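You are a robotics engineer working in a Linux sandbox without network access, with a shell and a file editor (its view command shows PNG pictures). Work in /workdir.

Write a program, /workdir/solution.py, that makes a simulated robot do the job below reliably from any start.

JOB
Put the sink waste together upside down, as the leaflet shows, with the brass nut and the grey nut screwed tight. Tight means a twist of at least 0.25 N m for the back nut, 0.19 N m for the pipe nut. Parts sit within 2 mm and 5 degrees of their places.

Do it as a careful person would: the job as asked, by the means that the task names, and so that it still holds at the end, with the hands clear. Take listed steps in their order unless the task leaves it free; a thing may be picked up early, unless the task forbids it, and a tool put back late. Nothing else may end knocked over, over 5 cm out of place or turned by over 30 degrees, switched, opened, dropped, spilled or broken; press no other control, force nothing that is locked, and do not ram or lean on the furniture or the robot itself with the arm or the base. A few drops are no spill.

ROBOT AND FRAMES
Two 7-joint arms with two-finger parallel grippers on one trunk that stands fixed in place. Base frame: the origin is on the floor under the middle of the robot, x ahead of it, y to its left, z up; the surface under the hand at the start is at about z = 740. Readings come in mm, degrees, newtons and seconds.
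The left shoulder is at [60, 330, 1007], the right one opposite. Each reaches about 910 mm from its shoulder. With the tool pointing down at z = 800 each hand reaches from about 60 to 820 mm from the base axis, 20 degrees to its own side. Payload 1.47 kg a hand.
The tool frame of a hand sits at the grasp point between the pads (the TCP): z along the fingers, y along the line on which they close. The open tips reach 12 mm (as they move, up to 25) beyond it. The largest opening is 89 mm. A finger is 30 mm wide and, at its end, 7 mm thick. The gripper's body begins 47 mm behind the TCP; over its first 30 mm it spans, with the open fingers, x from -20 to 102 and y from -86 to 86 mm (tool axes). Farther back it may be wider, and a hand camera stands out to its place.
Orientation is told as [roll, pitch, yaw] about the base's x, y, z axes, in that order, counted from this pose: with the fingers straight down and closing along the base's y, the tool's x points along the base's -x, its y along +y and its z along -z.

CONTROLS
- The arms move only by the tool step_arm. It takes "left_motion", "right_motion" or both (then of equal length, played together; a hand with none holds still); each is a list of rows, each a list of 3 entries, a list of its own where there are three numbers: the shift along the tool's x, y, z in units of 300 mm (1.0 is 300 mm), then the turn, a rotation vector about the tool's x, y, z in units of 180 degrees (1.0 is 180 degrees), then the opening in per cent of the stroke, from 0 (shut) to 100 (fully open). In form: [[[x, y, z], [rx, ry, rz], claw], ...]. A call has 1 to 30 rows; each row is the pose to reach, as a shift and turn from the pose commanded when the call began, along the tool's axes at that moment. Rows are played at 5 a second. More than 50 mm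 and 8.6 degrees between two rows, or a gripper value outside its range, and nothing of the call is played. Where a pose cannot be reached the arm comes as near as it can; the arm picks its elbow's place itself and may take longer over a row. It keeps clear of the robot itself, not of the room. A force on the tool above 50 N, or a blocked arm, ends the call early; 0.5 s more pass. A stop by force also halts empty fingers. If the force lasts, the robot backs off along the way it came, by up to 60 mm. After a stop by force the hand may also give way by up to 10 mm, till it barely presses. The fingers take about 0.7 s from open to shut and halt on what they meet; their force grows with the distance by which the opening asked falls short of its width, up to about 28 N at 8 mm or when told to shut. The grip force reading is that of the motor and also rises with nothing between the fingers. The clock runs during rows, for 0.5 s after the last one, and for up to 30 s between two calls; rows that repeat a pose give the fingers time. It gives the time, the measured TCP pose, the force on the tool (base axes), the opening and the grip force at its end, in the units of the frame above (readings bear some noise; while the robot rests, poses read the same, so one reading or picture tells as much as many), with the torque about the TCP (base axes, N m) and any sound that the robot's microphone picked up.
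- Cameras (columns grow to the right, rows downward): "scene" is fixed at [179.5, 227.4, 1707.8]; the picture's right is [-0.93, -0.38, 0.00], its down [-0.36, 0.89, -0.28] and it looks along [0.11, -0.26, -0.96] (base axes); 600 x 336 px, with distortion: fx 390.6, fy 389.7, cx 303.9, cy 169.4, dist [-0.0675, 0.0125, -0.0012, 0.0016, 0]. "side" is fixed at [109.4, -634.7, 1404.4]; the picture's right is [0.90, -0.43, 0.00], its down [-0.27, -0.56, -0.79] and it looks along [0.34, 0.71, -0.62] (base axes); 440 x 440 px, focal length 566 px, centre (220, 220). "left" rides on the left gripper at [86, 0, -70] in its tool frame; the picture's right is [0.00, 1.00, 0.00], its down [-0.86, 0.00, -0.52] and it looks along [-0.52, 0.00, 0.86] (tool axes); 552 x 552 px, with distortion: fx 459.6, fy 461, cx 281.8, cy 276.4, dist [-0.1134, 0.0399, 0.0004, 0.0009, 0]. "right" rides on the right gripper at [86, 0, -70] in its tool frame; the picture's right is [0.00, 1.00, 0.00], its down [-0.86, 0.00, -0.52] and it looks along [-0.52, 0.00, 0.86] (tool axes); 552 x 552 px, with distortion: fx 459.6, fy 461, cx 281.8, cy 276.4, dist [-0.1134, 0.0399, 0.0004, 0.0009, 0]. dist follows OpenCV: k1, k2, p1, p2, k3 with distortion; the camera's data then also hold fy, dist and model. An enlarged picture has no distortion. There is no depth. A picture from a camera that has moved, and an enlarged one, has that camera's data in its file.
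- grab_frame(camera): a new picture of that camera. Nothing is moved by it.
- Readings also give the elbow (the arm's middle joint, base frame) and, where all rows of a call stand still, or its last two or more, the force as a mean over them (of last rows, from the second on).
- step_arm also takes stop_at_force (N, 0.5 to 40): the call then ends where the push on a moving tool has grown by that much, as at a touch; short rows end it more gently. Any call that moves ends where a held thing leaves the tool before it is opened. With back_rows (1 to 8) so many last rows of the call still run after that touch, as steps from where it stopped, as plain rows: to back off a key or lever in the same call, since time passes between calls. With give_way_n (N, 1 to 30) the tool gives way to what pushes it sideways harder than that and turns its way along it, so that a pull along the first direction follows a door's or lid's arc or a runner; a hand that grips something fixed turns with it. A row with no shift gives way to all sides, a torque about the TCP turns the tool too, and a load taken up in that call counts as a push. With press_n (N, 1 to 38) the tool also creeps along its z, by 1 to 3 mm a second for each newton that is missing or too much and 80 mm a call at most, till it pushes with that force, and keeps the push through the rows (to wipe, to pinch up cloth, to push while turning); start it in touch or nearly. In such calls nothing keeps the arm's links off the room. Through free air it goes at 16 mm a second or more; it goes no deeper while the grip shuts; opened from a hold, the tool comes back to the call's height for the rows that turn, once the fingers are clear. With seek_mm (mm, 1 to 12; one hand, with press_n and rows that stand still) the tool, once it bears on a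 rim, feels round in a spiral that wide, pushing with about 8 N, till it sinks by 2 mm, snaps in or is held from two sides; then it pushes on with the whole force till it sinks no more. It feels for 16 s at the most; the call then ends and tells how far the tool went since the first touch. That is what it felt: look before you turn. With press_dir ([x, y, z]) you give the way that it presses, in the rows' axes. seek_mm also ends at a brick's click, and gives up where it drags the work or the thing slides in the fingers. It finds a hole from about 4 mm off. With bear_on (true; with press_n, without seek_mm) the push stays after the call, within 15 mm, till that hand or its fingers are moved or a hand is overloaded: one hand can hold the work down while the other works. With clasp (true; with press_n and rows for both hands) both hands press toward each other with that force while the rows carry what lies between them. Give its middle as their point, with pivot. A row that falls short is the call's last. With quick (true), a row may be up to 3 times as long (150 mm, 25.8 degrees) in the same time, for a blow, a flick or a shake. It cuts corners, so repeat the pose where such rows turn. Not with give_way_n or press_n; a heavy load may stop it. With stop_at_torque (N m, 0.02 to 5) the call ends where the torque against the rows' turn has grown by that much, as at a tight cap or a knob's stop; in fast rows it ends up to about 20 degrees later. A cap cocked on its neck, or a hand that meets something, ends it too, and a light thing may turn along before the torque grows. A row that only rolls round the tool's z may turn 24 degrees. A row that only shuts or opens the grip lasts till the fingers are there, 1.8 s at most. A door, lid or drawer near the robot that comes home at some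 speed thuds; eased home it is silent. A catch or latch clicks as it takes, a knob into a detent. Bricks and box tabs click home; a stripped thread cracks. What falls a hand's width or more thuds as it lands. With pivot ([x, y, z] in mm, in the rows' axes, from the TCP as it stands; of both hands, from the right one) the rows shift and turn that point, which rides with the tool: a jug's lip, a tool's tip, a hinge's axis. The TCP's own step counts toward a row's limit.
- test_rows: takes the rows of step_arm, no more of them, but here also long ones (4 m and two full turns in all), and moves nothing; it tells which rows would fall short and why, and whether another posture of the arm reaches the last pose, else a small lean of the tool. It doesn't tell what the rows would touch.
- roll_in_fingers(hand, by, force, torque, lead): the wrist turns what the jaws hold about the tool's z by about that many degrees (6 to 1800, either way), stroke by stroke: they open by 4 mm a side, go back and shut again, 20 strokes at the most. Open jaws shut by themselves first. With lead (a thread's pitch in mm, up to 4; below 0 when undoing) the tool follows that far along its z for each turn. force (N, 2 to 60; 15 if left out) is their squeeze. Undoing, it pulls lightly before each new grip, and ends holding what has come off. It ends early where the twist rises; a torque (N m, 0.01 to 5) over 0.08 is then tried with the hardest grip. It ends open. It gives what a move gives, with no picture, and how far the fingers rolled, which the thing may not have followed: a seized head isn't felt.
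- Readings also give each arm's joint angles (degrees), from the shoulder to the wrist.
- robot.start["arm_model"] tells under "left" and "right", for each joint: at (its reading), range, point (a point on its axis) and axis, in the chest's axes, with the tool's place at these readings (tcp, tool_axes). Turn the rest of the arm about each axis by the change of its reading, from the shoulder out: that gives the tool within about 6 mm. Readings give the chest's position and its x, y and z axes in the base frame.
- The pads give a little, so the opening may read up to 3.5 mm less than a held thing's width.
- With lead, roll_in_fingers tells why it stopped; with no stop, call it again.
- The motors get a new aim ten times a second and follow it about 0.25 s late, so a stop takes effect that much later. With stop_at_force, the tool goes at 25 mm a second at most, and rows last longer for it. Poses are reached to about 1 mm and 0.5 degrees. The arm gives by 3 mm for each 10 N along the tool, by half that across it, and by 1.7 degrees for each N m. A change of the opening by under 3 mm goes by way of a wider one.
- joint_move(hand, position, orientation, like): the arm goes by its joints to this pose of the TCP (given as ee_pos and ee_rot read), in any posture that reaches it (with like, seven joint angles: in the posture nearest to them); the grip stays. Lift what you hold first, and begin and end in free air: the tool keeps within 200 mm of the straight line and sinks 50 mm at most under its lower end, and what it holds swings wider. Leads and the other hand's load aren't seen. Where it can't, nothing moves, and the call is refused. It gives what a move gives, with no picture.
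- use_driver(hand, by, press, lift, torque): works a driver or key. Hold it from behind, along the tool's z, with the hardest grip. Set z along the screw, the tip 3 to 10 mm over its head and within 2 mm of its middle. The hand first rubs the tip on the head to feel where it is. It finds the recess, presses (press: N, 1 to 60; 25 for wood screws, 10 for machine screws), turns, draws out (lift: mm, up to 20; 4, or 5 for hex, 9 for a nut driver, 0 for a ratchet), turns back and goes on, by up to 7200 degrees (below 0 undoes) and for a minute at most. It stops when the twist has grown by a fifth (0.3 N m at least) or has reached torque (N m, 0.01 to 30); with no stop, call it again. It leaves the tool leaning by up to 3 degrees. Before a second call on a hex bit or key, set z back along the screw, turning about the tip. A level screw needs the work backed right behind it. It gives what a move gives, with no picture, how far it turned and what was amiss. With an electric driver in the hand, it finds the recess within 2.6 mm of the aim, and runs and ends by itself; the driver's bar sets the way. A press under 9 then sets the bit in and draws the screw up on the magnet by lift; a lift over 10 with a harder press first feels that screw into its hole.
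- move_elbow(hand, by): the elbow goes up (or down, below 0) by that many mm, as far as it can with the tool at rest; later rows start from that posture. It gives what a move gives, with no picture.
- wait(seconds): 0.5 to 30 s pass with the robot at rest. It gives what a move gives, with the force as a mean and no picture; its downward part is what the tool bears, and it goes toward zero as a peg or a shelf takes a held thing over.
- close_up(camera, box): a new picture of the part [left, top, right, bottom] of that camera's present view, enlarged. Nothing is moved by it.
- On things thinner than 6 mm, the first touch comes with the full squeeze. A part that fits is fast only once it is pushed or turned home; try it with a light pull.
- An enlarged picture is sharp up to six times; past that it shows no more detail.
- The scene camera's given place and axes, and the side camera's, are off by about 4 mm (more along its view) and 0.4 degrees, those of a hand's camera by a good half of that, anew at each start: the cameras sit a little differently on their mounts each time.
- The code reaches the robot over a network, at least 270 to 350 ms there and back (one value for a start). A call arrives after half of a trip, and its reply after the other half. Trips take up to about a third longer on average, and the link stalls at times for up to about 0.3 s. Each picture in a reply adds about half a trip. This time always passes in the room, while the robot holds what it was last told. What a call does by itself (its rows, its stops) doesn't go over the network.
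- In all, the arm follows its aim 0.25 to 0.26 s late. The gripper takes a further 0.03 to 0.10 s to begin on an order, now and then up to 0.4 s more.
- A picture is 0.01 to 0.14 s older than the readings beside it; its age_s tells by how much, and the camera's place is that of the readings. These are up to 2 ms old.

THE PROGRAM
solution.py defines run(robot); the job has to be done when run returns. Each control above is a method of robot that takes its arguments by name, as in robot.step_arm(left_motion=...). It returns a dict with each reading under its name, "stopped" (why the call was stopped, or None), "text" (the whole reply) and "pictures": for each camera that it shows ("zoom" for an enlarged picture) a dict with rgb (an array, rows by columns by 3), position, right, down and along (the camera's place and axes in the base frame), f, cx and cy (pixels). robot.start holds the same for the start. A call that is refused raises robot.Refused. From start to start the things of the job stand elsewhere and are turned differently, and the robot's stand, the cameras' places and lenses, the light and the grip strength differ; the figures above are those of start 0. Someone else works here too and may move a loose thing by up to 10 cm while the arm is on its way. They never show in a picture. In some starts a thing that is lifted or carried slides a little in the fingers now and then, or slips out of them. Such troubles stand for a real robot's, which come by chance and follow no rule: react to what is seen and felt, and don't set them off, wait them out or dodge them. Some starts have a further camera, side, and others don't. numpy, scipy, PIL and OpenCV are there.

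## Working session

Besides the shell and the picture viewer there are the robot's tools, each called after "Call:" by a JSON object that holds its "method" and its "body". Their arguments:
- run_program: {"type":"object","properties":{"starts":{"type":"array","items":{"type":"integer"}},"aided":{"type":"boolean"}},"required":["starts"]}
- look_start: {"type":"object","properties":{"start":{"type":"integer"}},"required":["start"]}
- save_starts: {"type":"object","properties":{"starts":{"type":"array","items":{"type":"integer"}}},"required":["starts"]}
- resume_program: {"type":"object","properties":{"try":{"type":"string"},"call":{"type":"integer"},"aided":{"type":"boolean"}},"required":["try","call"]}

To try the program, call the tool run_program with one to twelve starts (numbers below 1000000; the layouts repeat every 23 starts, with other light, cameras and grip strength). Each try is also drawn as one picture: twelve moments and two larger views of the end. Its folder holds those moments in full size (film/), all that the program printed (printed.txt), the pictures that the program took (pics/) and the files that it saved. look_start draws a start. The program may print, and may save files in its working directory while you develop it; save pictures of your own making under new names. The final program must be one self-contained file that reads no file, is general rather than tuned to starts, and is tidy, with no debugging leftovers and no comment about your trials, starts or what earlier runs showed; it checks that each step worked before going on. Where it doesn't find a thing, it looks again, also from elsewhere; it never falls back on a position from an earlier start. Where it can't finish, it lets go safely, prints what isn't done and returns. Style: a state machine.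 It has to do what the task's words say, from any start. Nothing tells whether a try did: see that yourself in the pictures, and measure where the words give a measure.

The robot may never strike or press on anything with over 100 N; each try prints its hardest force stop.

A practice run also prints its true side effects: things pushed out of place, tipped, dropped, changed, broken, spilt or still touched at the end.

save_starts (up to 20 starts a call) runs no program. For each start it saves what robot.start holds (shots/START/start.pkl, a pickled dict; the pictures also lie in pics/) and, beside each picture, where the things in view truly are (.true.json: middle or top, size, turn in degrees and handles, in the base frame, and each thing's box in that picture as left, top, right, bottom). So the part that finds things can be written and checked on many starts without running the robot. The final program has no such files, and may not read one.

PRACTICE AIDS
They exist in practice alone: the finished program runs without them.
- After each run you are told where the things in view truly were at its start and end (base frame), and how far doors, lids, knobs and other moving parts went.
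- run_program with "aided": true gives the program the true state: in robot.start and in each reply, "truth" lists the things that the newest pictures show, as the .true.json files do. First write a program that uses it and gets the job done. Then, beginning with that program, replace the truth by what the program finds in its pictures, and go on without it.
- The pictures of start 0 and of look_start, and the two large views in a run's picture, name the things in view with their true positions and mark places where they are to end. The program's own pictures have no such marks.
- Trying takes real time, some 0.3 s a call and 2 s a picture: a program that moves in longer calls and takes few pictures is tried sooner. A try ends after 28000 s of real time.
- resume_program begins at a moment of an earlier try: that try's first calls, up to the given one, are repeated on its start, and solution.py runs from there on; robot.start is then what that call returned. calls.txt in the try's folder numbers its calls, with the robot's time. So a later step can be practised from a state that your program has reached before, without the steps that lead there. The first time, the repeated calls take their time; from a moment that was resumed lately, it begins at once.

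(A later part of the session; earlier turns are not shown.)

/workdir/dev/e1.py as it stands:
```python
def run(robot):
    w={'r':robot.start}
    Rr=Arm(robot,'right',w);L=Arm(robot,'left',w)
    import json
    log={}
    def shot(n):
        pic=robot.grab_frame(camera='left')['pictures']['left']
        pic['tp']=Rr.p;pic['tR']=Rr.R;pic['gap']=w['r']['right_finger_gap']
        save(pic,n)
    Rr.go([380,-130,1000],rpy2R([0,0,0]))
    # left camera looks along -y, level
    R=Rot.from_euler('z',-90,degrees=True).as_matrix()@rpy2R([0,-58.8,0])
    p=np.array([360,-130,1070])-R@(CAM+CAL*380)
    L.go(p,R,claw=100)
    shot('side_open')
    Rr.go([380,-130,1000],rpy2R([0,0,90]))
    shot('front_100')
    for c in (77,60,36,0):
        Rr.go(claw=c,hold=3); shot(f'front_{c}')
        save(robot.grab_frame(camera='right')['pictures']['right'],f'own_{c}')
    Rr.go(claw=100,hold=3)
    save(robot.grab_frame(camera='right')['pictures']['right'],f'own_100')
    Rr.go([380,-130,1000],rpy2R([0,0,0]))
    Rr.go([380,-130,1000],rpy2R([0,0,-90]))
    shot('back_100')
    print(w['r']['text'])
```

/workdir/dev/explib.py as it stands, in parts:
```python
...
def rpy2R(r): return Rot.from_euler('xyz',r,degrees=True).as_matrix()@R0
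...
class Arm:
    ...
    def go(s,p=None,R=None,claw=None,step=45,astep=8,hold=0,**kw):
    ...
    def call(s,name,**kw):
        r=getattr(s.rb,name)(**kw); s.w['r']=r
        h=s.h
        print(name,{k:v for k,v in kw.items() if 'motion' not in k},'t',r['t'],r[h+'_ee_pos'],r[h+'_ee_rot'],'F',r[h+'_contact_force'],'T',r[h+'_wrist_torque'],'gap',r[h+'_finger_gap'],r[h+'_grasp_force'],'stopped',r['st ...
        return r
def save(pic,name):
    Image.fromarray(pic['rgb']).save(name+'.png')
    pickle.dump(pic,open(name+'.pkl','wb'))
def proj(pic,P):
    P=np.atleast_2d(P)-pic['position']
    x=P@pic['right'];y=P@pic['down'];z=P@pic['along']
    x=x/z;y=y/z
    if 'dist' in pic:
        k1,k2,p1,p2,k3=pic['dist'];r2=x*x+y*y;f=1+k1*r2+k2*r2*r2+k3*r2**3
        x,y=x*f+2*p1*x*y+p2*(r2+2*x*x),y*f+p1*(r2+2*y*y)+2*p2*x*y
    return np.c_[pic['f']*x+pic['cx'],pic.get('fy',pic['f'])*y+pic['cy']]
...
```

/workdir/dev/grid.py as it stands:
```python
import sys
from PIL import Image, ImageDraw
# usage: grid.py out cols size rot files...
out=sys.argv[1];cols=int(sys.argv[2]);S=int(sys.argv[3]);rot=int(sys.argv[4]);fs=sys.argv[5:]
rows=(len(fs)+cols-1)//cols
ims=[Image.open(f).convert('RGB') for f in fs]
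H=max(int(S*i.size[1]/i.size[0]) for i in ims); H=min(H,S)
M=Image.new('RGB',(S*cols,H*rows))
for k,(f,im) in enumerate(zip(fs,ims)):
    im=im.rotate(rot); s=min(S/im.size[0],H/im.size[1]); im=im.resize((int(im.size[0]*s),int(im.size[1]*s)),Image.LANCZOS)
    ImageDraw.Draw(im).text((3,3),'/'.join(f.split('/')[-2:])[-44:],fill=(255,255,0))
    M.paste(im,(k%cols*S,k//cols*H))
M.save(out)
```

View /workdir/view/m.png

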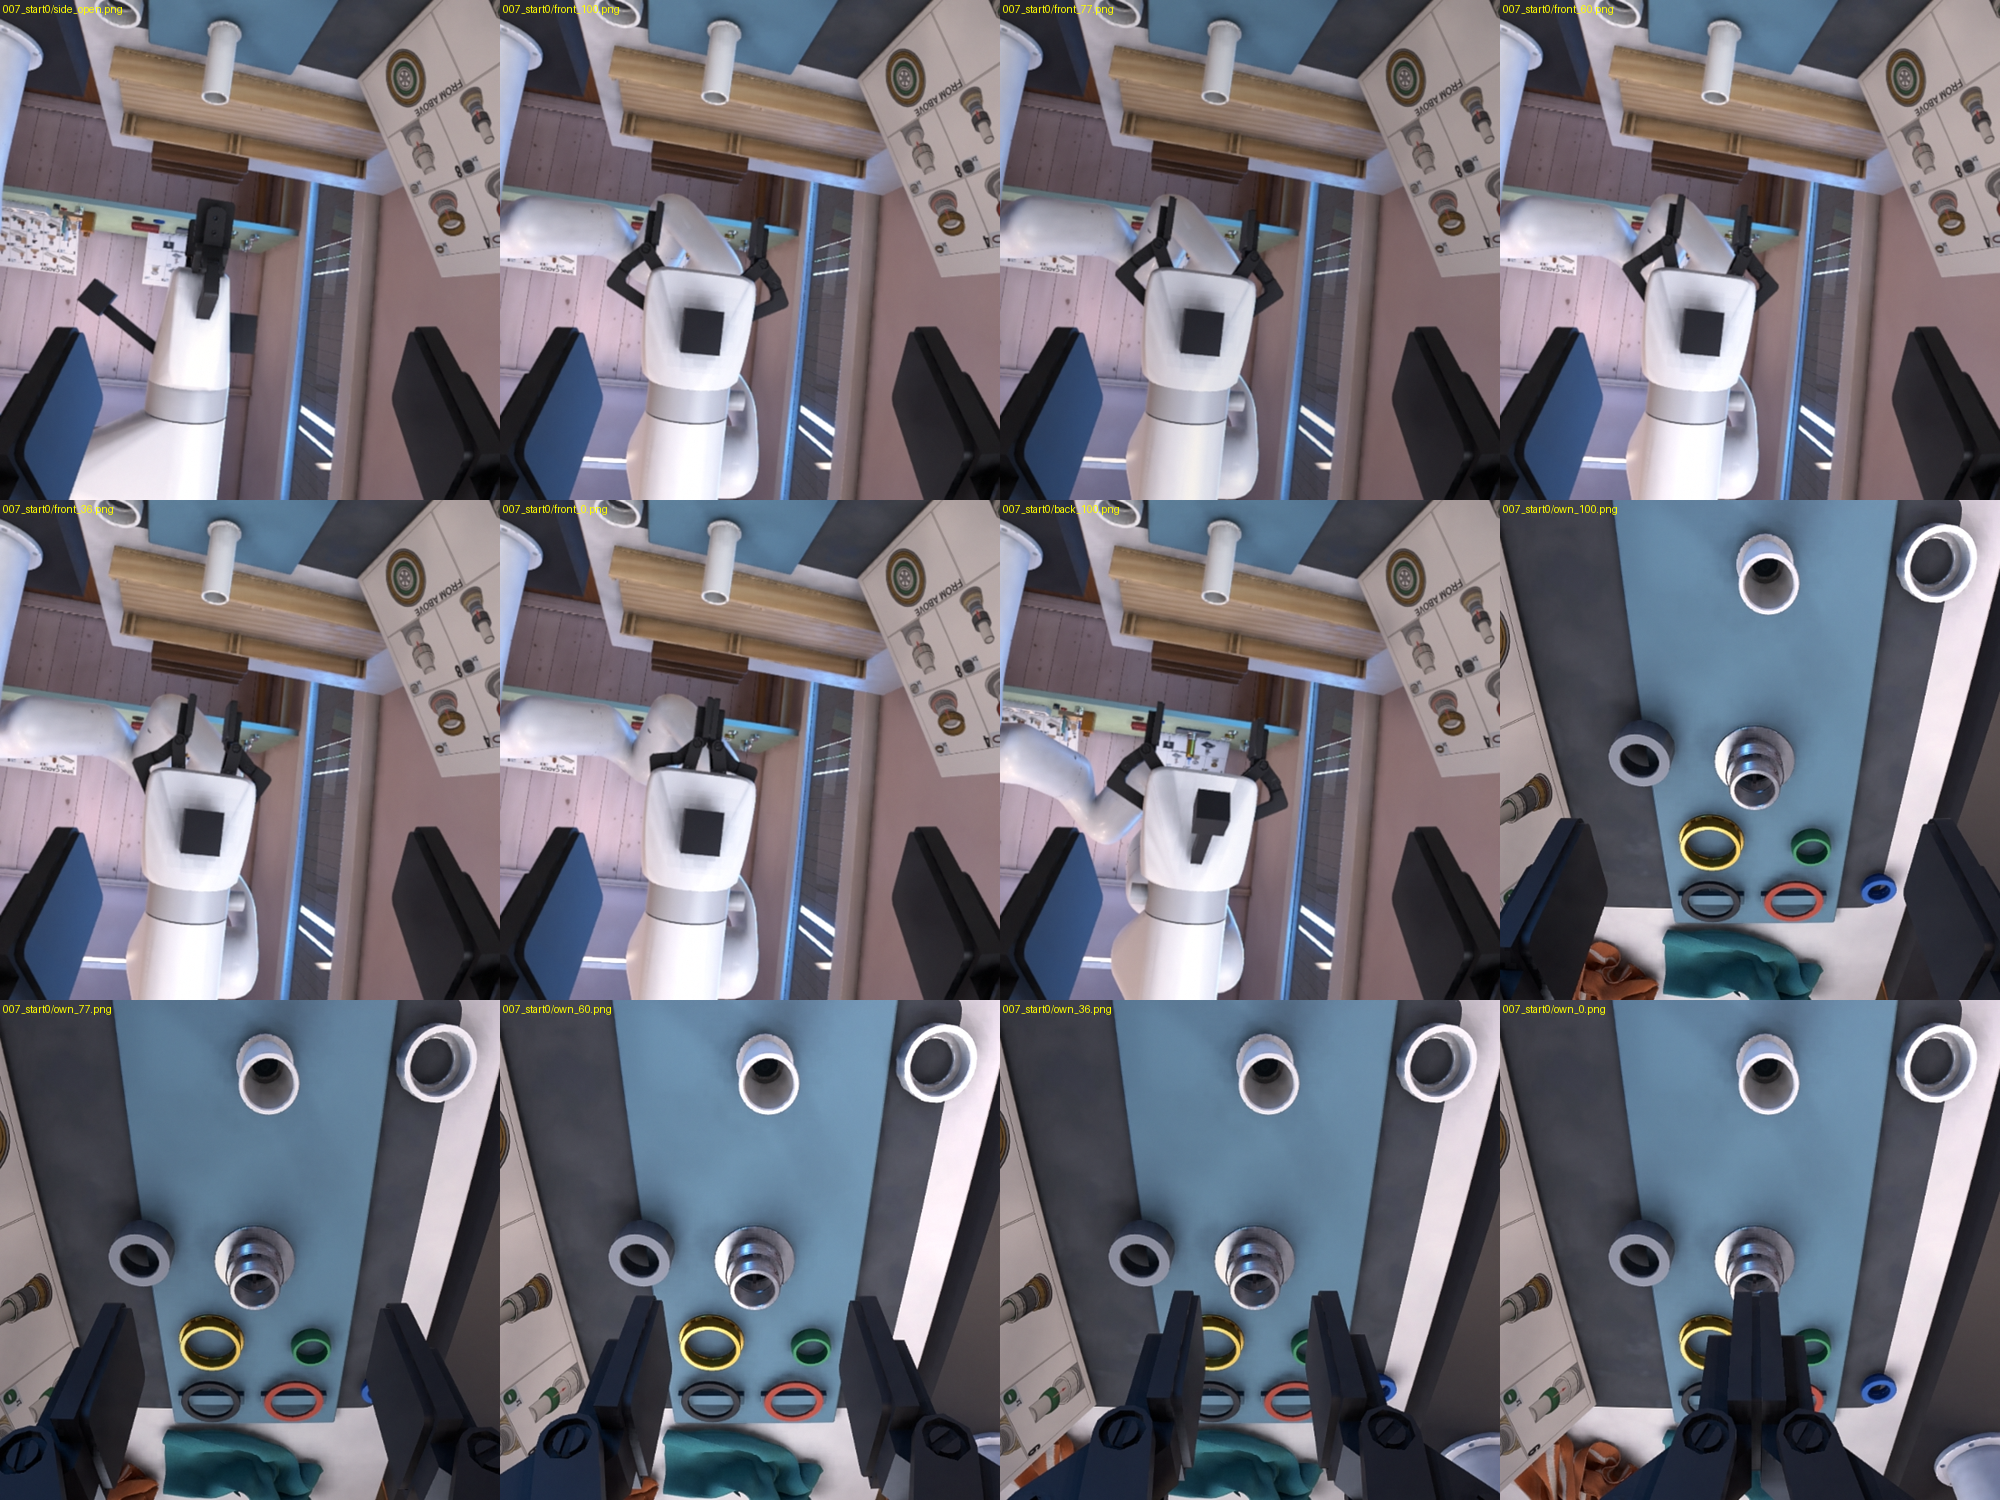

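```bash
cd /workdir; cat > dev/rect.py <<'E'
import sys; sys.path.insert(0,'dev')
from explib import *
d='runs/007_start0/'
def rect(n,ax,off=0):
    pic=pickle.load(open(d+n+'.pkl','rb'))
    s=3;a=np.arange(-110,120,1/s);z=np.arange(-190,40,1/s)
    A,Z=np.meshgrid(a,z)
    T=np.zeros(A.shape+(3,));T[...,ax]=A;T[...,2]=Z;T[...,1-ax]=off
    uv=proj(pic,T.reshape(-1,3)@pic['tR'].T+pic['tp']).astype(np.float32).reshape(A.shape+(2,))
    im=cv2.remap(pic['rgb'],uv[...,0],uv[...,1],cv2.INTER_CUBIC)
    im=(255*(im/255.)**0.7).astype(np.uint8)
    o=im.copy()
    for v in range(-100,120,20):
        cv2.line(o,((v+110)*s,0),((v+110)*s,999),(0,255,0),1);cv2.putText(im,str(v),((v+110)*s,12),0,.4,(255,0,0))
    for v in range(-180,40,20):
        cv2.line(o,(0,(v+190)*s),(999,(v+190)*s),(0,255,0),1);cv2.putText(im,str(v),(0,(v+190)*s),0,.4,(255,0,0))
    return cv2.addWeighted(im,.75,o,.25,0)
M=np.vstack([np.hstack([rect('side_open',0),rect('front_100',1),rect('front_77',1)]),np.hstack([rect('front_60',1),rect('front_36',1),rect('front_0',1)])])
Image.fromarray(M).save('view/m.png')
E
python3 dev/rect.py
```

```text
(no output)
```

View /workdir/view/m.png

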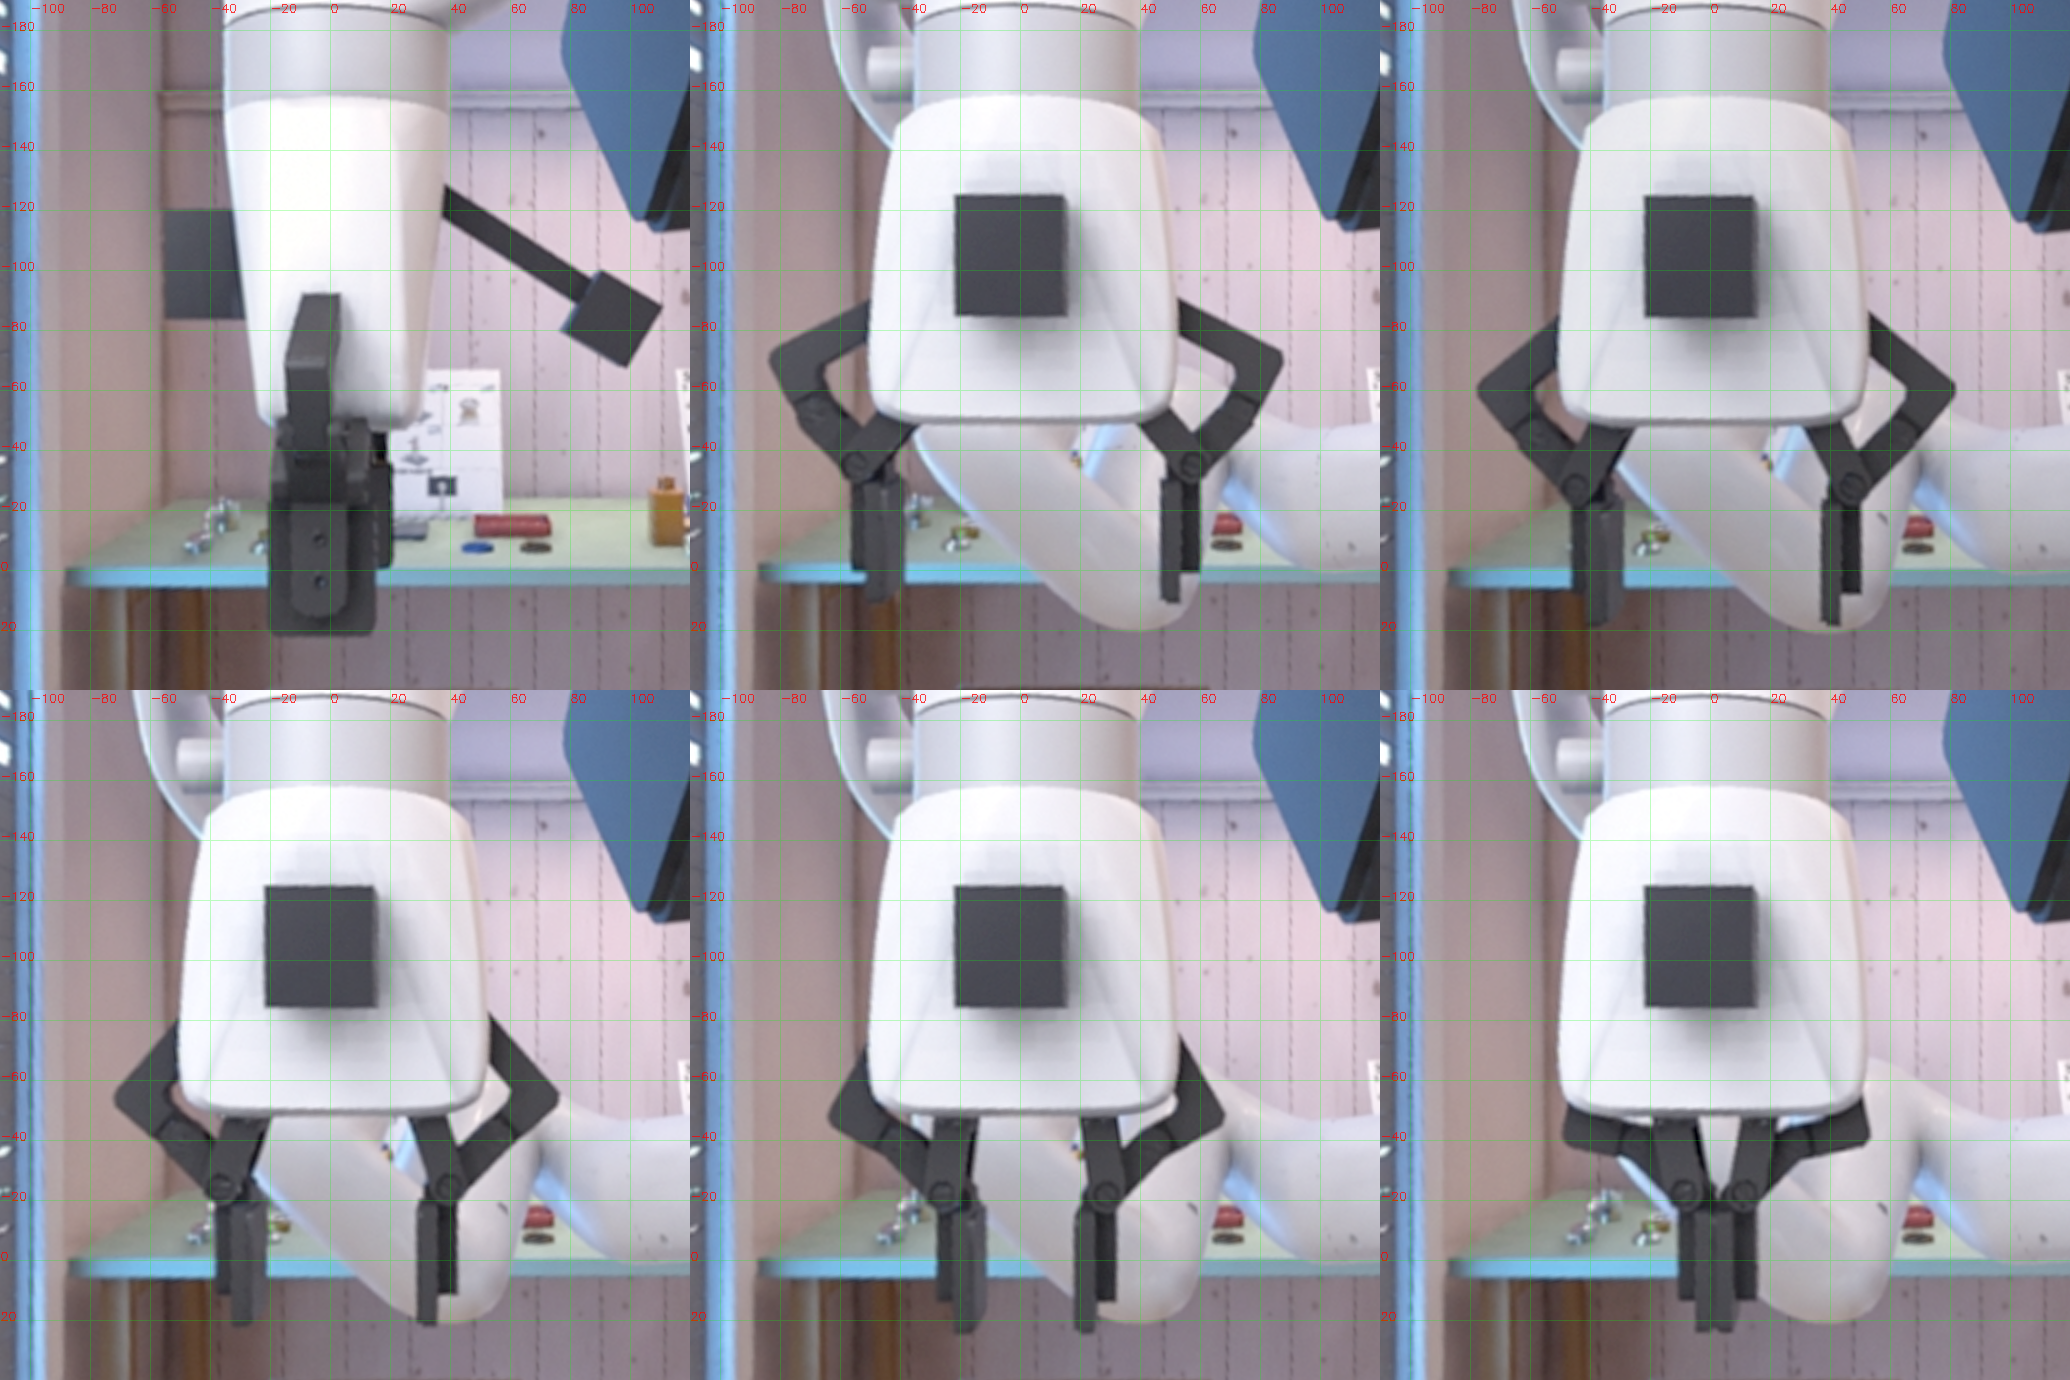

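```bash
cd /workdir; cat >> dev/explib.py <<'E'
def tip(gap): return -30+np.sqrt(55**2-(gap/2-8)**2)
def truth(robot,names=None,cam='scene'):
    r=robot.grab_frame(camera=cam)
    T={t['name']:t for t in r['truth']}
    for n in names or []:
        if n in T: print('   TRUE',n,T[n]['centre'],T[n].get('yaw'),T[n].get('tilt'),T[n].get('foot_top_z'))
    return T,r['pictures'][cam]
def fine(a,p,R,**kw):
    a.go(p,R,hold=3,**kw)
    return a.go(p,R,hold=2)
E
cat > dev/e1.py <<'E'
def run(robot):
    w={'r':robot.start}
    T={t['name']:np.array(t['centre']) for t in robot.start['truth']}
    Rr=Arm(robot,'right',w);L=Arm(robot,'left',w)
    Rr.go([380,-330,1050])
    W=T['sink waste']; R=rpy2R([0,0,0])
    for n,zt,zseat,gap in (('rubber washer',756.5,751.5,68),('fibre washer',756,756,68),('back nut',753,775,62)):
        c=T[n]
        L.go([c[0],c[1],860],R,claw=92,hold=2)
        fine(L,[c[0],c[1],zt+tip(gap)],R)
        L.go(claw=0); 
        L.go([c[0],c[1],840],R,hold=3)
        L.go([W[0],W[1],840],R,hold=3)
        truth(robot,[n,'sink waste'],'left')
        fine(L,[W[0],W[1],805],R)
        r=L.go([W[0],W[1],zseat+tip(gap)-3],R,stop_at_force=6,step=5)
        print(r['text'])
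        truth(robot,[n,'sink waste'],'left')
        if n=='back nut': break
        L.go(claw=92,hold=2)
        L.go([W[0],W[1],860],R,hold=2)
        truth(robot,[n,'sink waste'],'left')
    for k in range(3):
        r=L.call('roll_in_fingers',hand='left',by=360,force=20,torque=0.3,lead=2.0)
        print(r['text'])
        truth(robot,[n,'sink waste'],'left')
E
cat dev/explib.py dev/e1.py > solution.py
```

```text
(no output)
```

Call:
{"method": "run_program", "body": {"starts": [0], "aided": true}}

```text
start 0: the program ran to its end; ended at 147 s after 46 calls; force stops 0; side effects: none; picture: runs/008_start0/film.png
truly, at the start (base frame, mm): rubber washer middle [430.0, 175.0, 758.0], turned -90.0 degrees; fibre washer middle [335.0, 175.0, 758.0], turned -90.0 degrees; collar seal middle [236.0, 165.0, 747.0], turned 45.0 degrees; tail pipe middle [373.0, -180.0, 795.0], turned 45.0 degrees; trap nut middle [247.0, -183.0, 750.0], turned -47.0 degrees; cone seal middle [321.0, 93.0, 755.0], turned 125.0 degrees; back nut middle [425.0, 87.0, 755.0], turned -90.0 degrees; pipe nut middle [479.0, -26.0, 761.0], turned 149.0 degrees; teal cloth middle [383.0, 334.0, 758.0]; sink waste middle [380.0, -10.0, 771.0], turned -90.0 degrees; parts board middle [380.0, -10.0, 748.0], turned -90.0 degrees; leaflet middle [667.0, -12.0, 873.0], turned -91.0 degrees; orange towel middle [624.0, 346.0, 760.0]; linen tray middle [480.0, -390.0, 763.0], turned -90.0 degrees
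truly, at the end (base frame, mm): rubber washer middle [384.0, -8.0, 753.0], turned -125.0 degrees; fibre washer middle [384.0, -8.0, 758.0], turned -125.0 degrees; collar seal middle [236.0, 165.0, 747.0], turned 45.0 degrees; tail pipe middle [373.0, -180.0, 795.0], turned 45.0 degrees; trap nut middle [247.0, -183.0, 750.0], turned -47.0 degrees; cone seal middle [321.0, 93.0, 755.0], turned 125.0 degrees; back nut middle [383.0, -9.0, 775.0], turned -90.0 degrees; pipe nut middle [479.0, -26.0, 761.0], turned 149.0 degrees; sink waste middle [383.0, -9.0, 771.0], turned -125.0 degrees; parts board middle [380.0, -10.0, 748.0], turned -90.0 degrees; leaflet middle [667.0, -12.0, 873.0], turned -91.0 degrees; linen tray middle [480.0, -390.0, 763.0], turned -90.0 degrees; teal cloth middle [383.0, 334.0, 758.0]; divider middle [390.0, -550.0, 774.0], turned 0.0 degrees; divider middle [390.0, -595.0, 774.0], turned 0.0 degrees; slotted block middle [390.0, -595.0, 749.0], turned 0.0 degrees
7.0]
chest axes: [[1.0, 0.0, 0.0], [0.0, 1.0, 0.0], [0.0, 0.0, 1.0]]
fingers rolled: 360.0
strokes: 3
   TRUE back nut [381.0, -11.0, 776.0] -89.0 0 [769.0, 784.0]
   TRUE sink waste [381.0, -11.0, 771.0] 10.0 0 [748.0, 794.0]
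roll_in_fingers {'hand': 'left', 'by': 360, 'force': 20, 'torque': 0.3, 'lead': 2.0} t 118.2 [384.6, -10.1, 793.4] [-0.5, -0.3, 0.4] F [0.8, -0.5, 1.1] T [0.02, -0.02, -0.03] gap 77.2 0.1 stopped None []
t: 118.2
left_ee_pos: [384.6, -10.1, 793.4]
left_ee_rot: [-0.5, -0.3, 0.4]
left_contact_force: [0.8, -0.5, 1.1]
left_mean force: [-0.25, -0.02, -0.17]
left_wrist_torque: [0.02, -0.02, -0.03]
left_finger_gap: 77.2
left_grasp_force: 0.1
left_joint angles: [154.8, -56.5, -101.0, 123.5, -65.9, 63.5, -90.2]
left_elbow: [308.0, 389.6, 1161.6]
right_ee_pos: [380.2, -329.8, 1050.6]
right_ee_rot: [0.0, 0.0, 0.0]
right_contact_force: [0.9, -0.2, -0.1]
right_mean force: [0.03, 0.0, 0.13]
right_wrist_torque: [-0.01, -0.02, -0.01]
right_finger_gap: 88.5
right_grasp_force: 0.1
right_joint angles: [35.8, -35.9, -26.6, 131.4, -15.4, 81.9, -164.0]
right_elbow: [-36.7, -425.6, 1274.6]
chest position: [0.0, -0.0, 1007.0]
chest axes: [[1.0, 0.0, 0.0], [0.0, 1.0, 0.0], [0.0, 0.0, 1.0]]
fingers rolled: 360.0
strokes: 3
   TRUE back nut [383.0, -10.0, 775.0] -89.0 0 [768.0, 783.0]
   TRUE sink waste [383.0, -10.0, 771.0] 116.0 0 [748.0, 794.0]
roll_in_fingers {'hand': 'left', 'by': 360, 'force': 20, 'torque': 0.3, 'lead': 2.0} t 146.4 [383.5, -8.8, 793.9] [-0.9, -0.1, -0.1] F [-0.6, -0.6, 0.1] T [-0.01, 0.0, -0.01] gap 77.2 0.1 stopped None []
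t: 146.4
left_ee_pos: [383.5, -8.8, 793.9]
left_ee_rot: [-0.9, -0.1, -0.1]
left_contact_force: [-0.6, -0.6, 0.1]
left_mean force: [0.0, -0.13, -0.15]
left_wrist_torque: [-0.01, 0.0, -0.01]
left_finger_gap: 77.2
left_grasp_force: 0.1
left_joint angles: [154.1, -56.9, -100.5, 124.0, -66.2, 63.5, -90.6]
left_elbow: [308.4, 391.9, 1158.6]
right_ee_pos: [380.2, -329.9, 1050.6]
right_ee_rot: [0.0, 0.0, 0.0]
right_contact_force: [-0.5, 0.5, 0.2]
right_mean force: [-0.12, -0.07, -0.1]
right_wrist_torque: [-0.01, 0.0, 0.0]
right_finger_gap: 88.5
right_grasp_force: 0.1
right_joint angles: [35.8, -35.9, -26.6, 131.4, -15.4, 81.9, -164.0]
right_elbow: [-36.7, -425.6, 1274.6]
chest position: [0.0, -0.0, 1007.0]
chest axes: [[1.0, 0.0, 0.0], [0.0, 1.0, 0.0], [0.0, 0.0, 1.0]]
fingers rolled: 360.0
strokes: 3
   TRUE back nut [383.0, -9.0, 775.0] -90.0 0 [767.0, 782.0]
   TRUE sink waste [383.0, -9.0, 771.0] -125.0 0 [748.0, 794.0]
```

```bash
cd /workdir; grep -E '^(step_arm|roll|   TRUE|stopped|[a-z]+: [a-z])' runs/008_start0/printed.txt | cut -c1-220; cat runs/008_start0/calls.txt | tail -12; ls runs/008_start0/pics; d=runs/008_start0/pics; python3 dev/grid.py view/m.png 4 480 180 $(ls $d/*left.png | tail -n +2)
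```

```text
step_arm {} t 1.9 [380.2, -330.2, 1050.5] [0.2, 0.0, 0.1] F [0.4, 0.6, 0.7] T [-0.01, 0.0, -0.01] gap 88.5 0.1 stopped None []
step_arm {} t 4.2 [429.7, 176.2, 860.4] [0.0, -0.1, 0.1] F [0.6, 0.1, -0.4] T [0.0, 0.01, 0.01] gap 82.1 0.0 stopped None []
step_arm {} t 6.1 [429.3, 174.9, 774.6] [0.1, 0.2, 0.0] F [0.2, -0.6, 0.3] T [-0.01, 0.02, 0.0] gap 82.1 0.0 stopped None []
step_arm {} t 7.5 [430.6, 174.1, 774.6] [0.1, 0.2, 0.0] F [-0.2, -0.2, 0.1] T [0.01, 0.0, 0.01] gap 82.1 0.0 stopped None []
step_arm {} t 9.3 [430.6, 174.0, 774.8] [0.1, 0.2, 0.0] F [-0.2, 0.6, -0.6] T [0.02, -0.04, 0.0] gap 68.0 28.0 stopped None []
step_arm {} t 11.2 [429.0, 175.5, 840.2] [-0.2, -0.5, 0.0] F [-0.2, -0.3, -0.4] T [0.02, 0.01, 0.01] gap 68.0 27.9 stopped None []
step_arm {} t 13.6 [379.5, -10.0, 840.0] [0.1, 0.0, 0.1] F [0.7, -0.3, -1.1] T [0.0, 0.0, 0.0] gap 68.0 28.0 stopped None []
   TRUE rubber washer [379.0, -10.0, 824.0] -90.0 2 [820.0, 828.0]
   TRUE sink waste [380.0, -10.0, 771.0] -90.0 0 [748.0, 794.0]
step_arm {} t 15.9 [379.8, -9.8, 804.4] [-0.1, 0.1, -0.2] F [0.3, -0.5, 0.6] T [-0.02, -0.01, 0.01] gap 68.0 27.8 stopped None []
step_arm {} t 17.3 [380.3, -10.8, 805.3] [-0.1, 0.1, -0.2] F [0.1, 0.3, -0.4] T [0.02, 0.02, -0.04] gap 68.0 28.8 stopped None []
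step_arm {'stop_at_force': 6} t 20.0 [380.3, -9.9, 770.5] [-0.1, 0.2, -0.2] F [-0.6, 0.1, 0.7] T [0.03, 0.01, 0.02] gap 68.0 27.8 stopped stopped in row 8 (left hand): the force on the tool changed by as much as was aske
stopped in row 8 (left hand): the force on the tool changed by as much as was asked; the commanded pose now lies on the row's line, as far along as the tool got
   TRUE rubber washer [380.0, -10.0, 755.0] -90.0 2 [751.0, 758.0]
   TRUE sink waste [380.0, -10.0, 771.0] -90.0 0 [748.0, 794.0]
step_arm {} t 22.3 [380.5, -9.7, 770.5] [-0.1, 0.2, -0.2] F [0.0, 0.2, -0.3] T [0.02, 0.0, 0.03] gap 82.1 0.2 stopped None []
step_arm {} t 24.0 [380.2, -10.2, 860.7] [0.1, -0.3, 0.4] F [0.7, -0.1, 0.1] T [-0.01, -0.01, 0.02] gap 82.1 0.1 stopped None []
   TRUE rubber washer [380.0, -10.0, 753.0] -90.0 0 [751.0, 756.0]
   TRUE sink waste [380.0, -10.0, 771.0] -90.0 0 [748.0, 794.0]
step_arm {} t 26.7 [335.1, 173.8, 859.8] [0.0, 0.1, 0.0] F [-0.3, -0.4, 0.2] T [0.02, 0.0, 0.01] gap 82.1 0.1 stopped None []
step_arm {} t 28.6 [335.0, 175.6, 774.0] [0.0, 0.1, 0.0] F [0.0, 0.2, -0.8] T [-0.02, 0.01, 0.01] gap 82.1 0.1 stopped None []
step_arm {} t 30.0 [335.1, 175.6, 774.0] [0.0, 0.1, 0.0] F [0.7, 0.5, 0.0] T [0.02, 0.0, 0.01] gap 82.1 0.0 stopped None []
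step_arm {} t 32.0 [335.1, 174.9, 773.8] [0.0, 0.1, 0.0] F [-0.5, 0.0, 0.6] T [0.01, 0.0, -0.01] gap 68.1 27.9 stopped None []
step_arm {} t 33.9 [334.0, 174.9, 840.9] [0.1, -0.1, 0.1] F [0.1, 0.7, 0.5] T [0.0, 0.01, 0.01] gap 68.1 28.0 stopped None []
step_arm {} t 36.3 [379.9, -9.5, 840.1] [0.1, -0.1, 0.1] F [-0.1, 0.6, -0.6] T [0.03, -0.01, 0.05] gap 68.1 27.3 stopped None []
   TRUE fibre washer [380.0, -9.0, 824.0] -90.0 1 [822.0, 827.0]
   TRUE sink waste [380.0, -10.0, 771.0] -90.0 0 [748.0, 794.0]
step_arm {} t 38.6 [379.2, -10.0, 805.2] [-0.1, 0.0, -0.5] F [-0.7, 0.0, -0.2] T [0.0, -0.04, 0.02] gap 68.1 28.0 stopped None []
step_arm {} t 40.0 [380.9, -10.2, 805.0] [-0.1, 0.0, 0.0] F [-0.3, -0.3, -0.5] T [0.0, -0.01, -0.02] gap 68.1 27.9 stopped None []
step_arm {'stop_at_force': 6} t 42.6 [380.3, -9.9, 774.2] [-0.1, 0.0, 0.0] F [-0.4, -0.3, 0.9] T [-0.01, 0.0, 0.01] gap 68.1 28.1 stopped stopped in row 7 (left hand): the force on the tool changed by as much as was aske
stopped in row 7 (left hand): the force on the tool changed by as much as was asked; the commanded pose now lies on the row's line, as far along as the tool got
   TRUE fibre washer [380.0, -10.0, 758.0] -90.0 1 [756.0, 761.0]
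   TRUE sink waste [380.0, -10.0, 771.0] -90.0 0 [748.0, 794.0]
step_arm {} t 44.8 [380.3, -9.8, 774.3] [-0.1, 0.0, 0.0] F [-0.3, 0.1, -0.3] T [0.03, -0.01, -0.01] gap 82.3 0.1 stopped None []
step_arm {} t 46.5 [379.9, -10.0, 859.8] [0.3, 0.2, 0.2] F [0.3, -0.1, 0.0] T [0.0, 0.01, 0.0] gap 82.3 0.1 stopped None []
   TRUE fibre washer [380.0, -10.0, 758.0] -90.0 0 [756.0, 760.0]
   TRUE sink waste [380.0, -10.0, 771.0] -90.0 0 [748.0, 794.0]
step_arm {} t 48.8 [424.7, 86.8, 860.1] [-0.1, -0.1, 0.2] F [0.8, 0.6, -0.1] T [0.02, 0.01, -0.02] gap 82.3 0.0 stopped None []
step_arm {} t 50.6 [425.1, 86.7, 772.0] [-0.1, -0.1, -0.2] F [-0.1, 0.2, 0.0] T [0.02, 0.01, 0.04] gap 82.3 0.1 stopped None []
step_arm {} t 52.1 [425.2, 87.4, 773.5] [-0.1, -0.1, -0.2] F [-0.5, 0.5, -0.5] T [0.02, 0.02, 0.03] gap 82.3 0.1 stopped None []
step_arm {} t 54.0 [425.2, 87.4, 773.5] [-0.1, -0.1, -0.2] F [0.4, 0.8, 0.2] T [-0.05, 0.01, -0.01] gap 62.0 28.0 stopped None []
step_arm {} t 55.9 [424.7, 86.5, 840.6] [0.1, 0.2, 0.3] F [0.5, -0.7, -1.3] T [-0.01, 0.01, -0.05] gap 62.0 27.5 stopped None []
step_arm {} t 58.0 [379.3, -9.2, 838.9] [0.1, 0.0, -0.1] F [0.2, 0.5, -1.7] T [0.0, 0.0, 0.0] gap 62.0 27.7 stopped None []
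   TRUE back nut [379.0, -9.0, 821.0] -90.0 0 [813.0, 829.0]
   TRUE sink waste [380.0, -10.0, 771.0] -90.0 0 [748.0, 794.0]
step_arm {} t 60.2 [380.2, -10.8, 805.0] [0.1, -0.1, -0.1] F [-0.3, 0.1, -1.8] T [0.0, 0.0, 0.01] gap 62.0 27.9 stopped None []
step_arm {} t 61.6 [380.0, -10.3, 805.3] [0.1, 0.0, -0.1] F [-0.1, 0.2, -1.9] T [-0.02, -0.04, -0.01] gap 62.0 28.2 stopped None []
step_arm {'stop_at_force': 6} t 63.1 [380.4, -10.6, 794.7] [-0.1, -0.2, 0.0] F [1.3, -0.5, 2.0] T [0.11, 0.04, 0.01] gap 62.0 27.7 stopped None []
   TRUE back nut [380.0, -11.0, 777.0] -90.0 0 [769.0, 784.0]
   TRUE sink waste [380.0, -11.0, 771.0] -90.0 0 [748.0, 794.0]
roll_in_fingers {'hand': 'left', 'by': 360, 'force': 20, 'torque': 0.3, 'lead': 2.0} t 89.9 [382.4, -10.5, 793.8] [-0.1, -0.2, 0.3] F [0.2, 0.1, 0.1] T [-0.03, 0.01, 0.0] gap 77.2 0.0 stopped None []
   TRUE back nut [381.0, -11.0, 776.0] -89.0 0 [769.0, 784.0]
   TRUE sink waste [381.0, -11.0, 771.0] 10.0 0 [748.0, 794.0]
roll_in_fingers {'hand': 'left', 'by': 360, 'force': 20, 'torque': 0.3, 'lead': 2.0} t 118.2 [384.6, -10.1, 793.4] [-0.5, -0.3, 0.4] F [0.8, -0.5, 1.1] T [0.02, -0.02, -0.03] gap 77.2 0.1 stopped None []
   TRUE back nut [383.0, -10.0, 775.0] -89.0 0 [768.0, 783.0]
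   TRUE sink waste [383.0, -10.0, 771.0] 116.0 0 [748.0, 794.0]
roll_in_fingers {'hand': 'left', 'by': 360, 'force': 20, 'torque': 0.3, 'lead': 2.0} t 146.4 [383.5, -8.8, 793.9] [-0.9, -0.1, -0.1] F [-0.6, -0.6, 0.1] T [-0.01, 0.0, -0.01] gap 77.2 0.1 stopped None []
   TRUE back nut [383.0, -9.0, 775.0] -90.0 0 [767.0, 782.0]
   TRUE sink waste [383.0, -9.0, 771.0] -125.0 0 [748.0, 794.0]
35 58.0 s step_arm
36 58.3 s grab_frame
37 60.2 s step_arm
38 61.6 s step_arm
39 63.1 s step_arm
40 63.5 s grab_frame
41 89.9 s roll_in_fingers
42 90.2 s grab_frame
43 118.2 s roll_in_fingers
44 118.5 s grab_frame
45 146.4 s roll_in_fingers
46 146.8 s grab_frame
000_left.json
000_left.png
000_right.json
000_right.png
000_scene.json
000_scene.png
000_side.json
000_side.png
010_left.json
010_left.png
015_left.json
015_left.png
018_left.json
018_left.png
027_left.json
027_left.png
032_left.json
032_left.png
036_left.json
036_left.png
045_left.json
045_left.png
050_left.json
050_left.png
053_left.json
053_left.png
056_left.json
056_left.png
059_left.json
059_left.png
```

View /workdir/view/m.png

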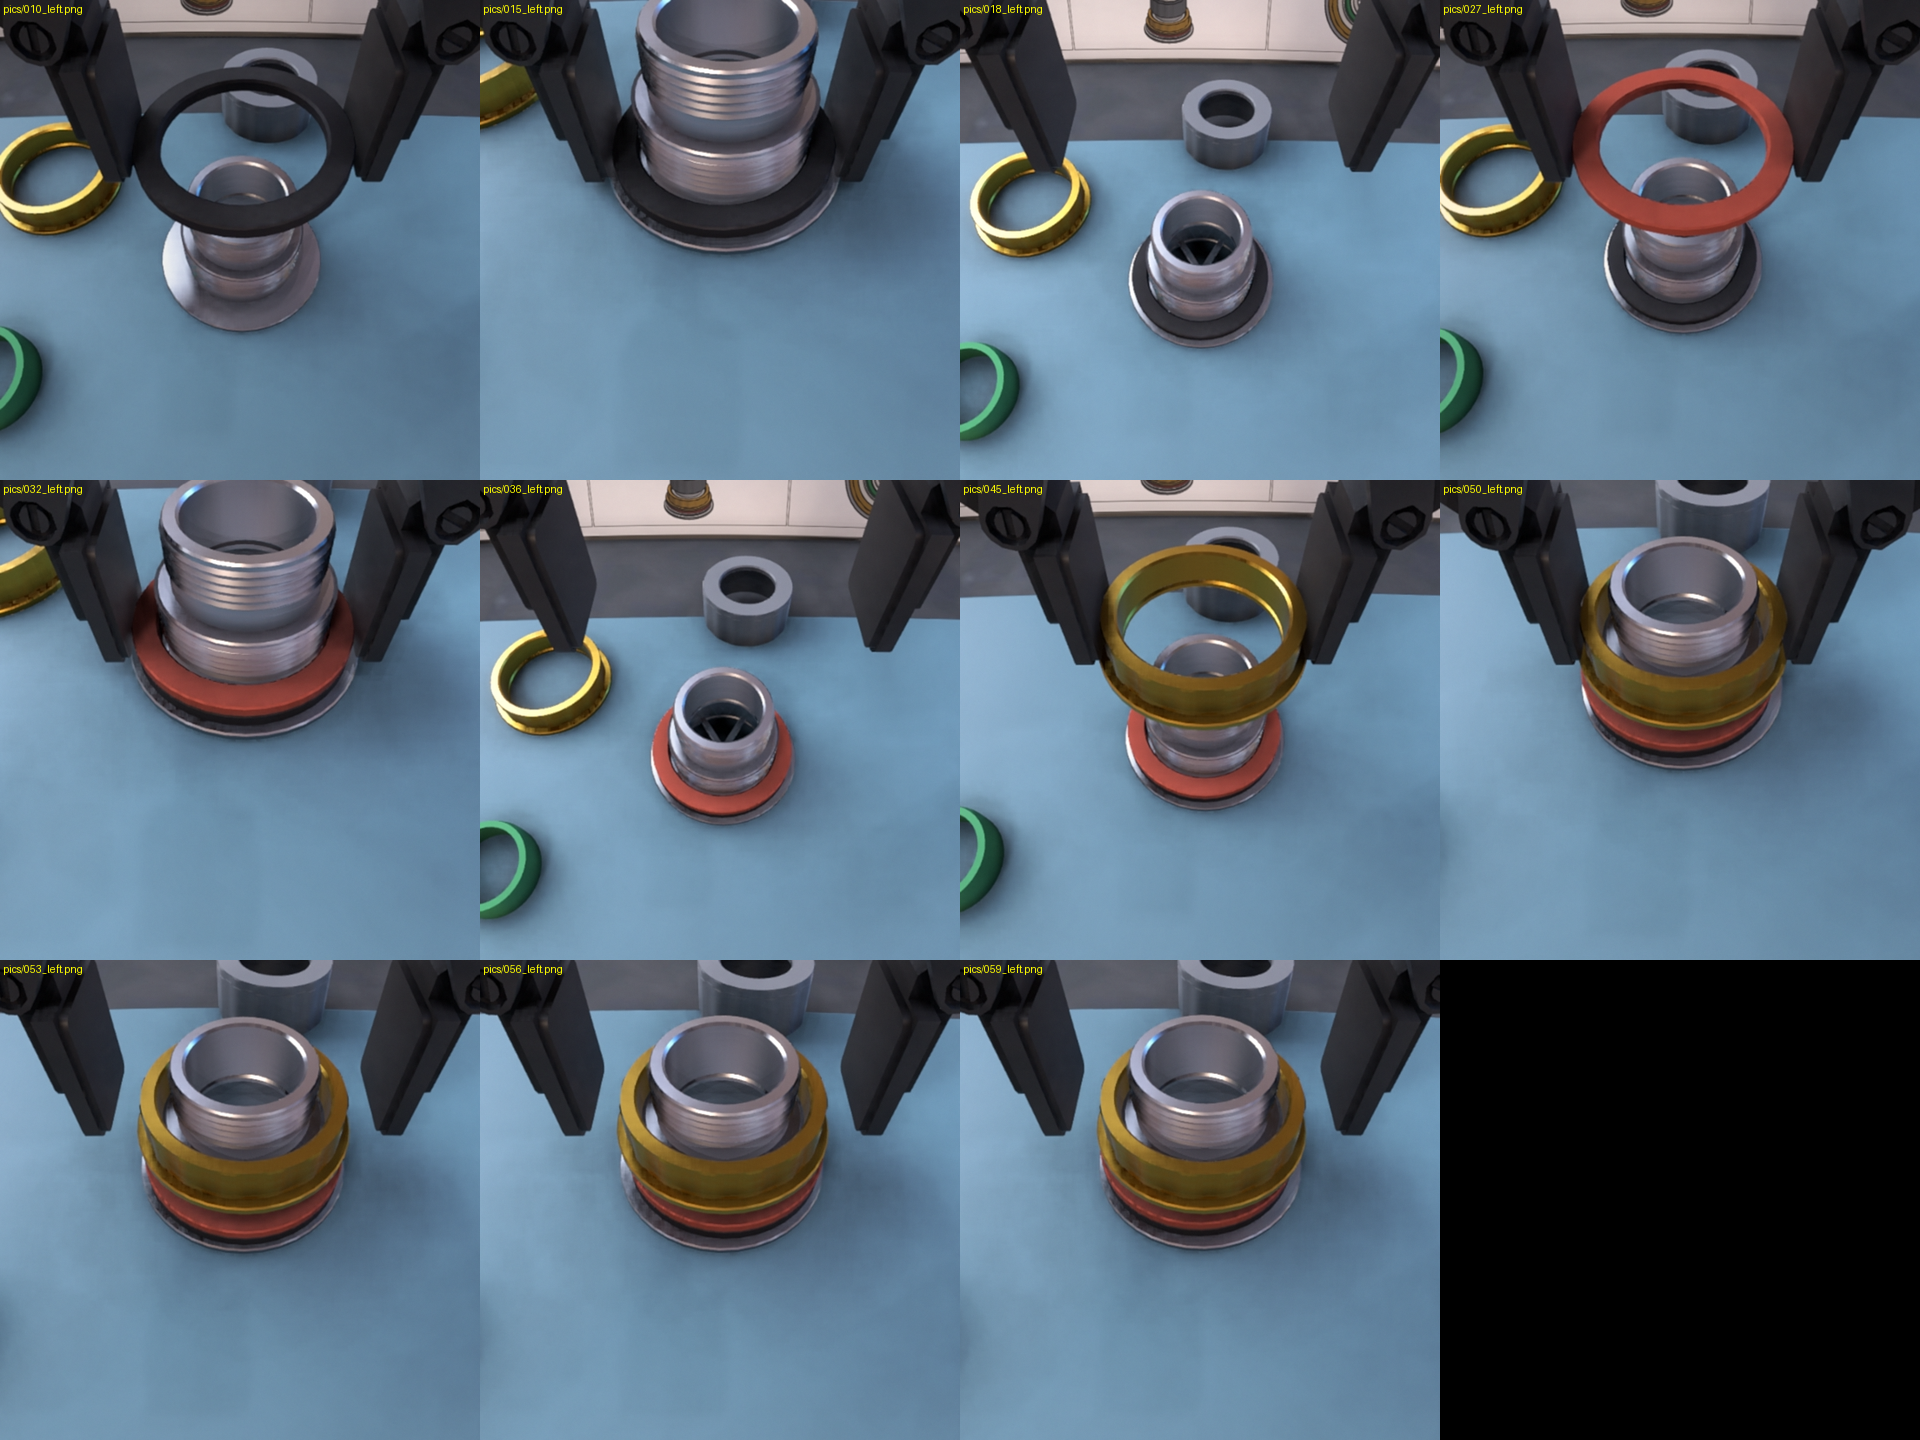

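```bash
cd /workdir; cat > dev/e1.py <<'E'
def rowsrot(deg,claw,n,dz=0):
    return [[[0,0,dz*k/n/300],[0,0,deg*k/n/180],claw] for k in range(1,n+1)]
def run(robot):
    w={'r':robot.wait(seconds=0.5)}
    Rr=Arm(robot,'right',w);L=Arm(robot,'left',w)
    n='back nut'
    L.call('step_arm',left_motion=rowsrot(0,84,2))
    for k in range(10):
        L.call('step_arm',left_motion=rowsrot(-120,84,6))
        L.call('step_arm',left_motion=rowsrot(0,0,2))
        r=L.call('step_arm',left_motion=rowsrot(0,0,4),press_n=15)
        r=L.call('step_arm',left_motion=rowsrot(120,0,15),press_n=15,stop_at_torque=0.4)
        if k==0 or r['stopped']: print(r['text'])
        st=r['stopped']
        truth(robot,[n,'sink waste'],'left')
        L.call('step_arm',left_motion=rowsrot(0,84,2))
        if st: break
E
cat dev/explib.py dev/e1.py > solution.py
```

```text
(no output)
```

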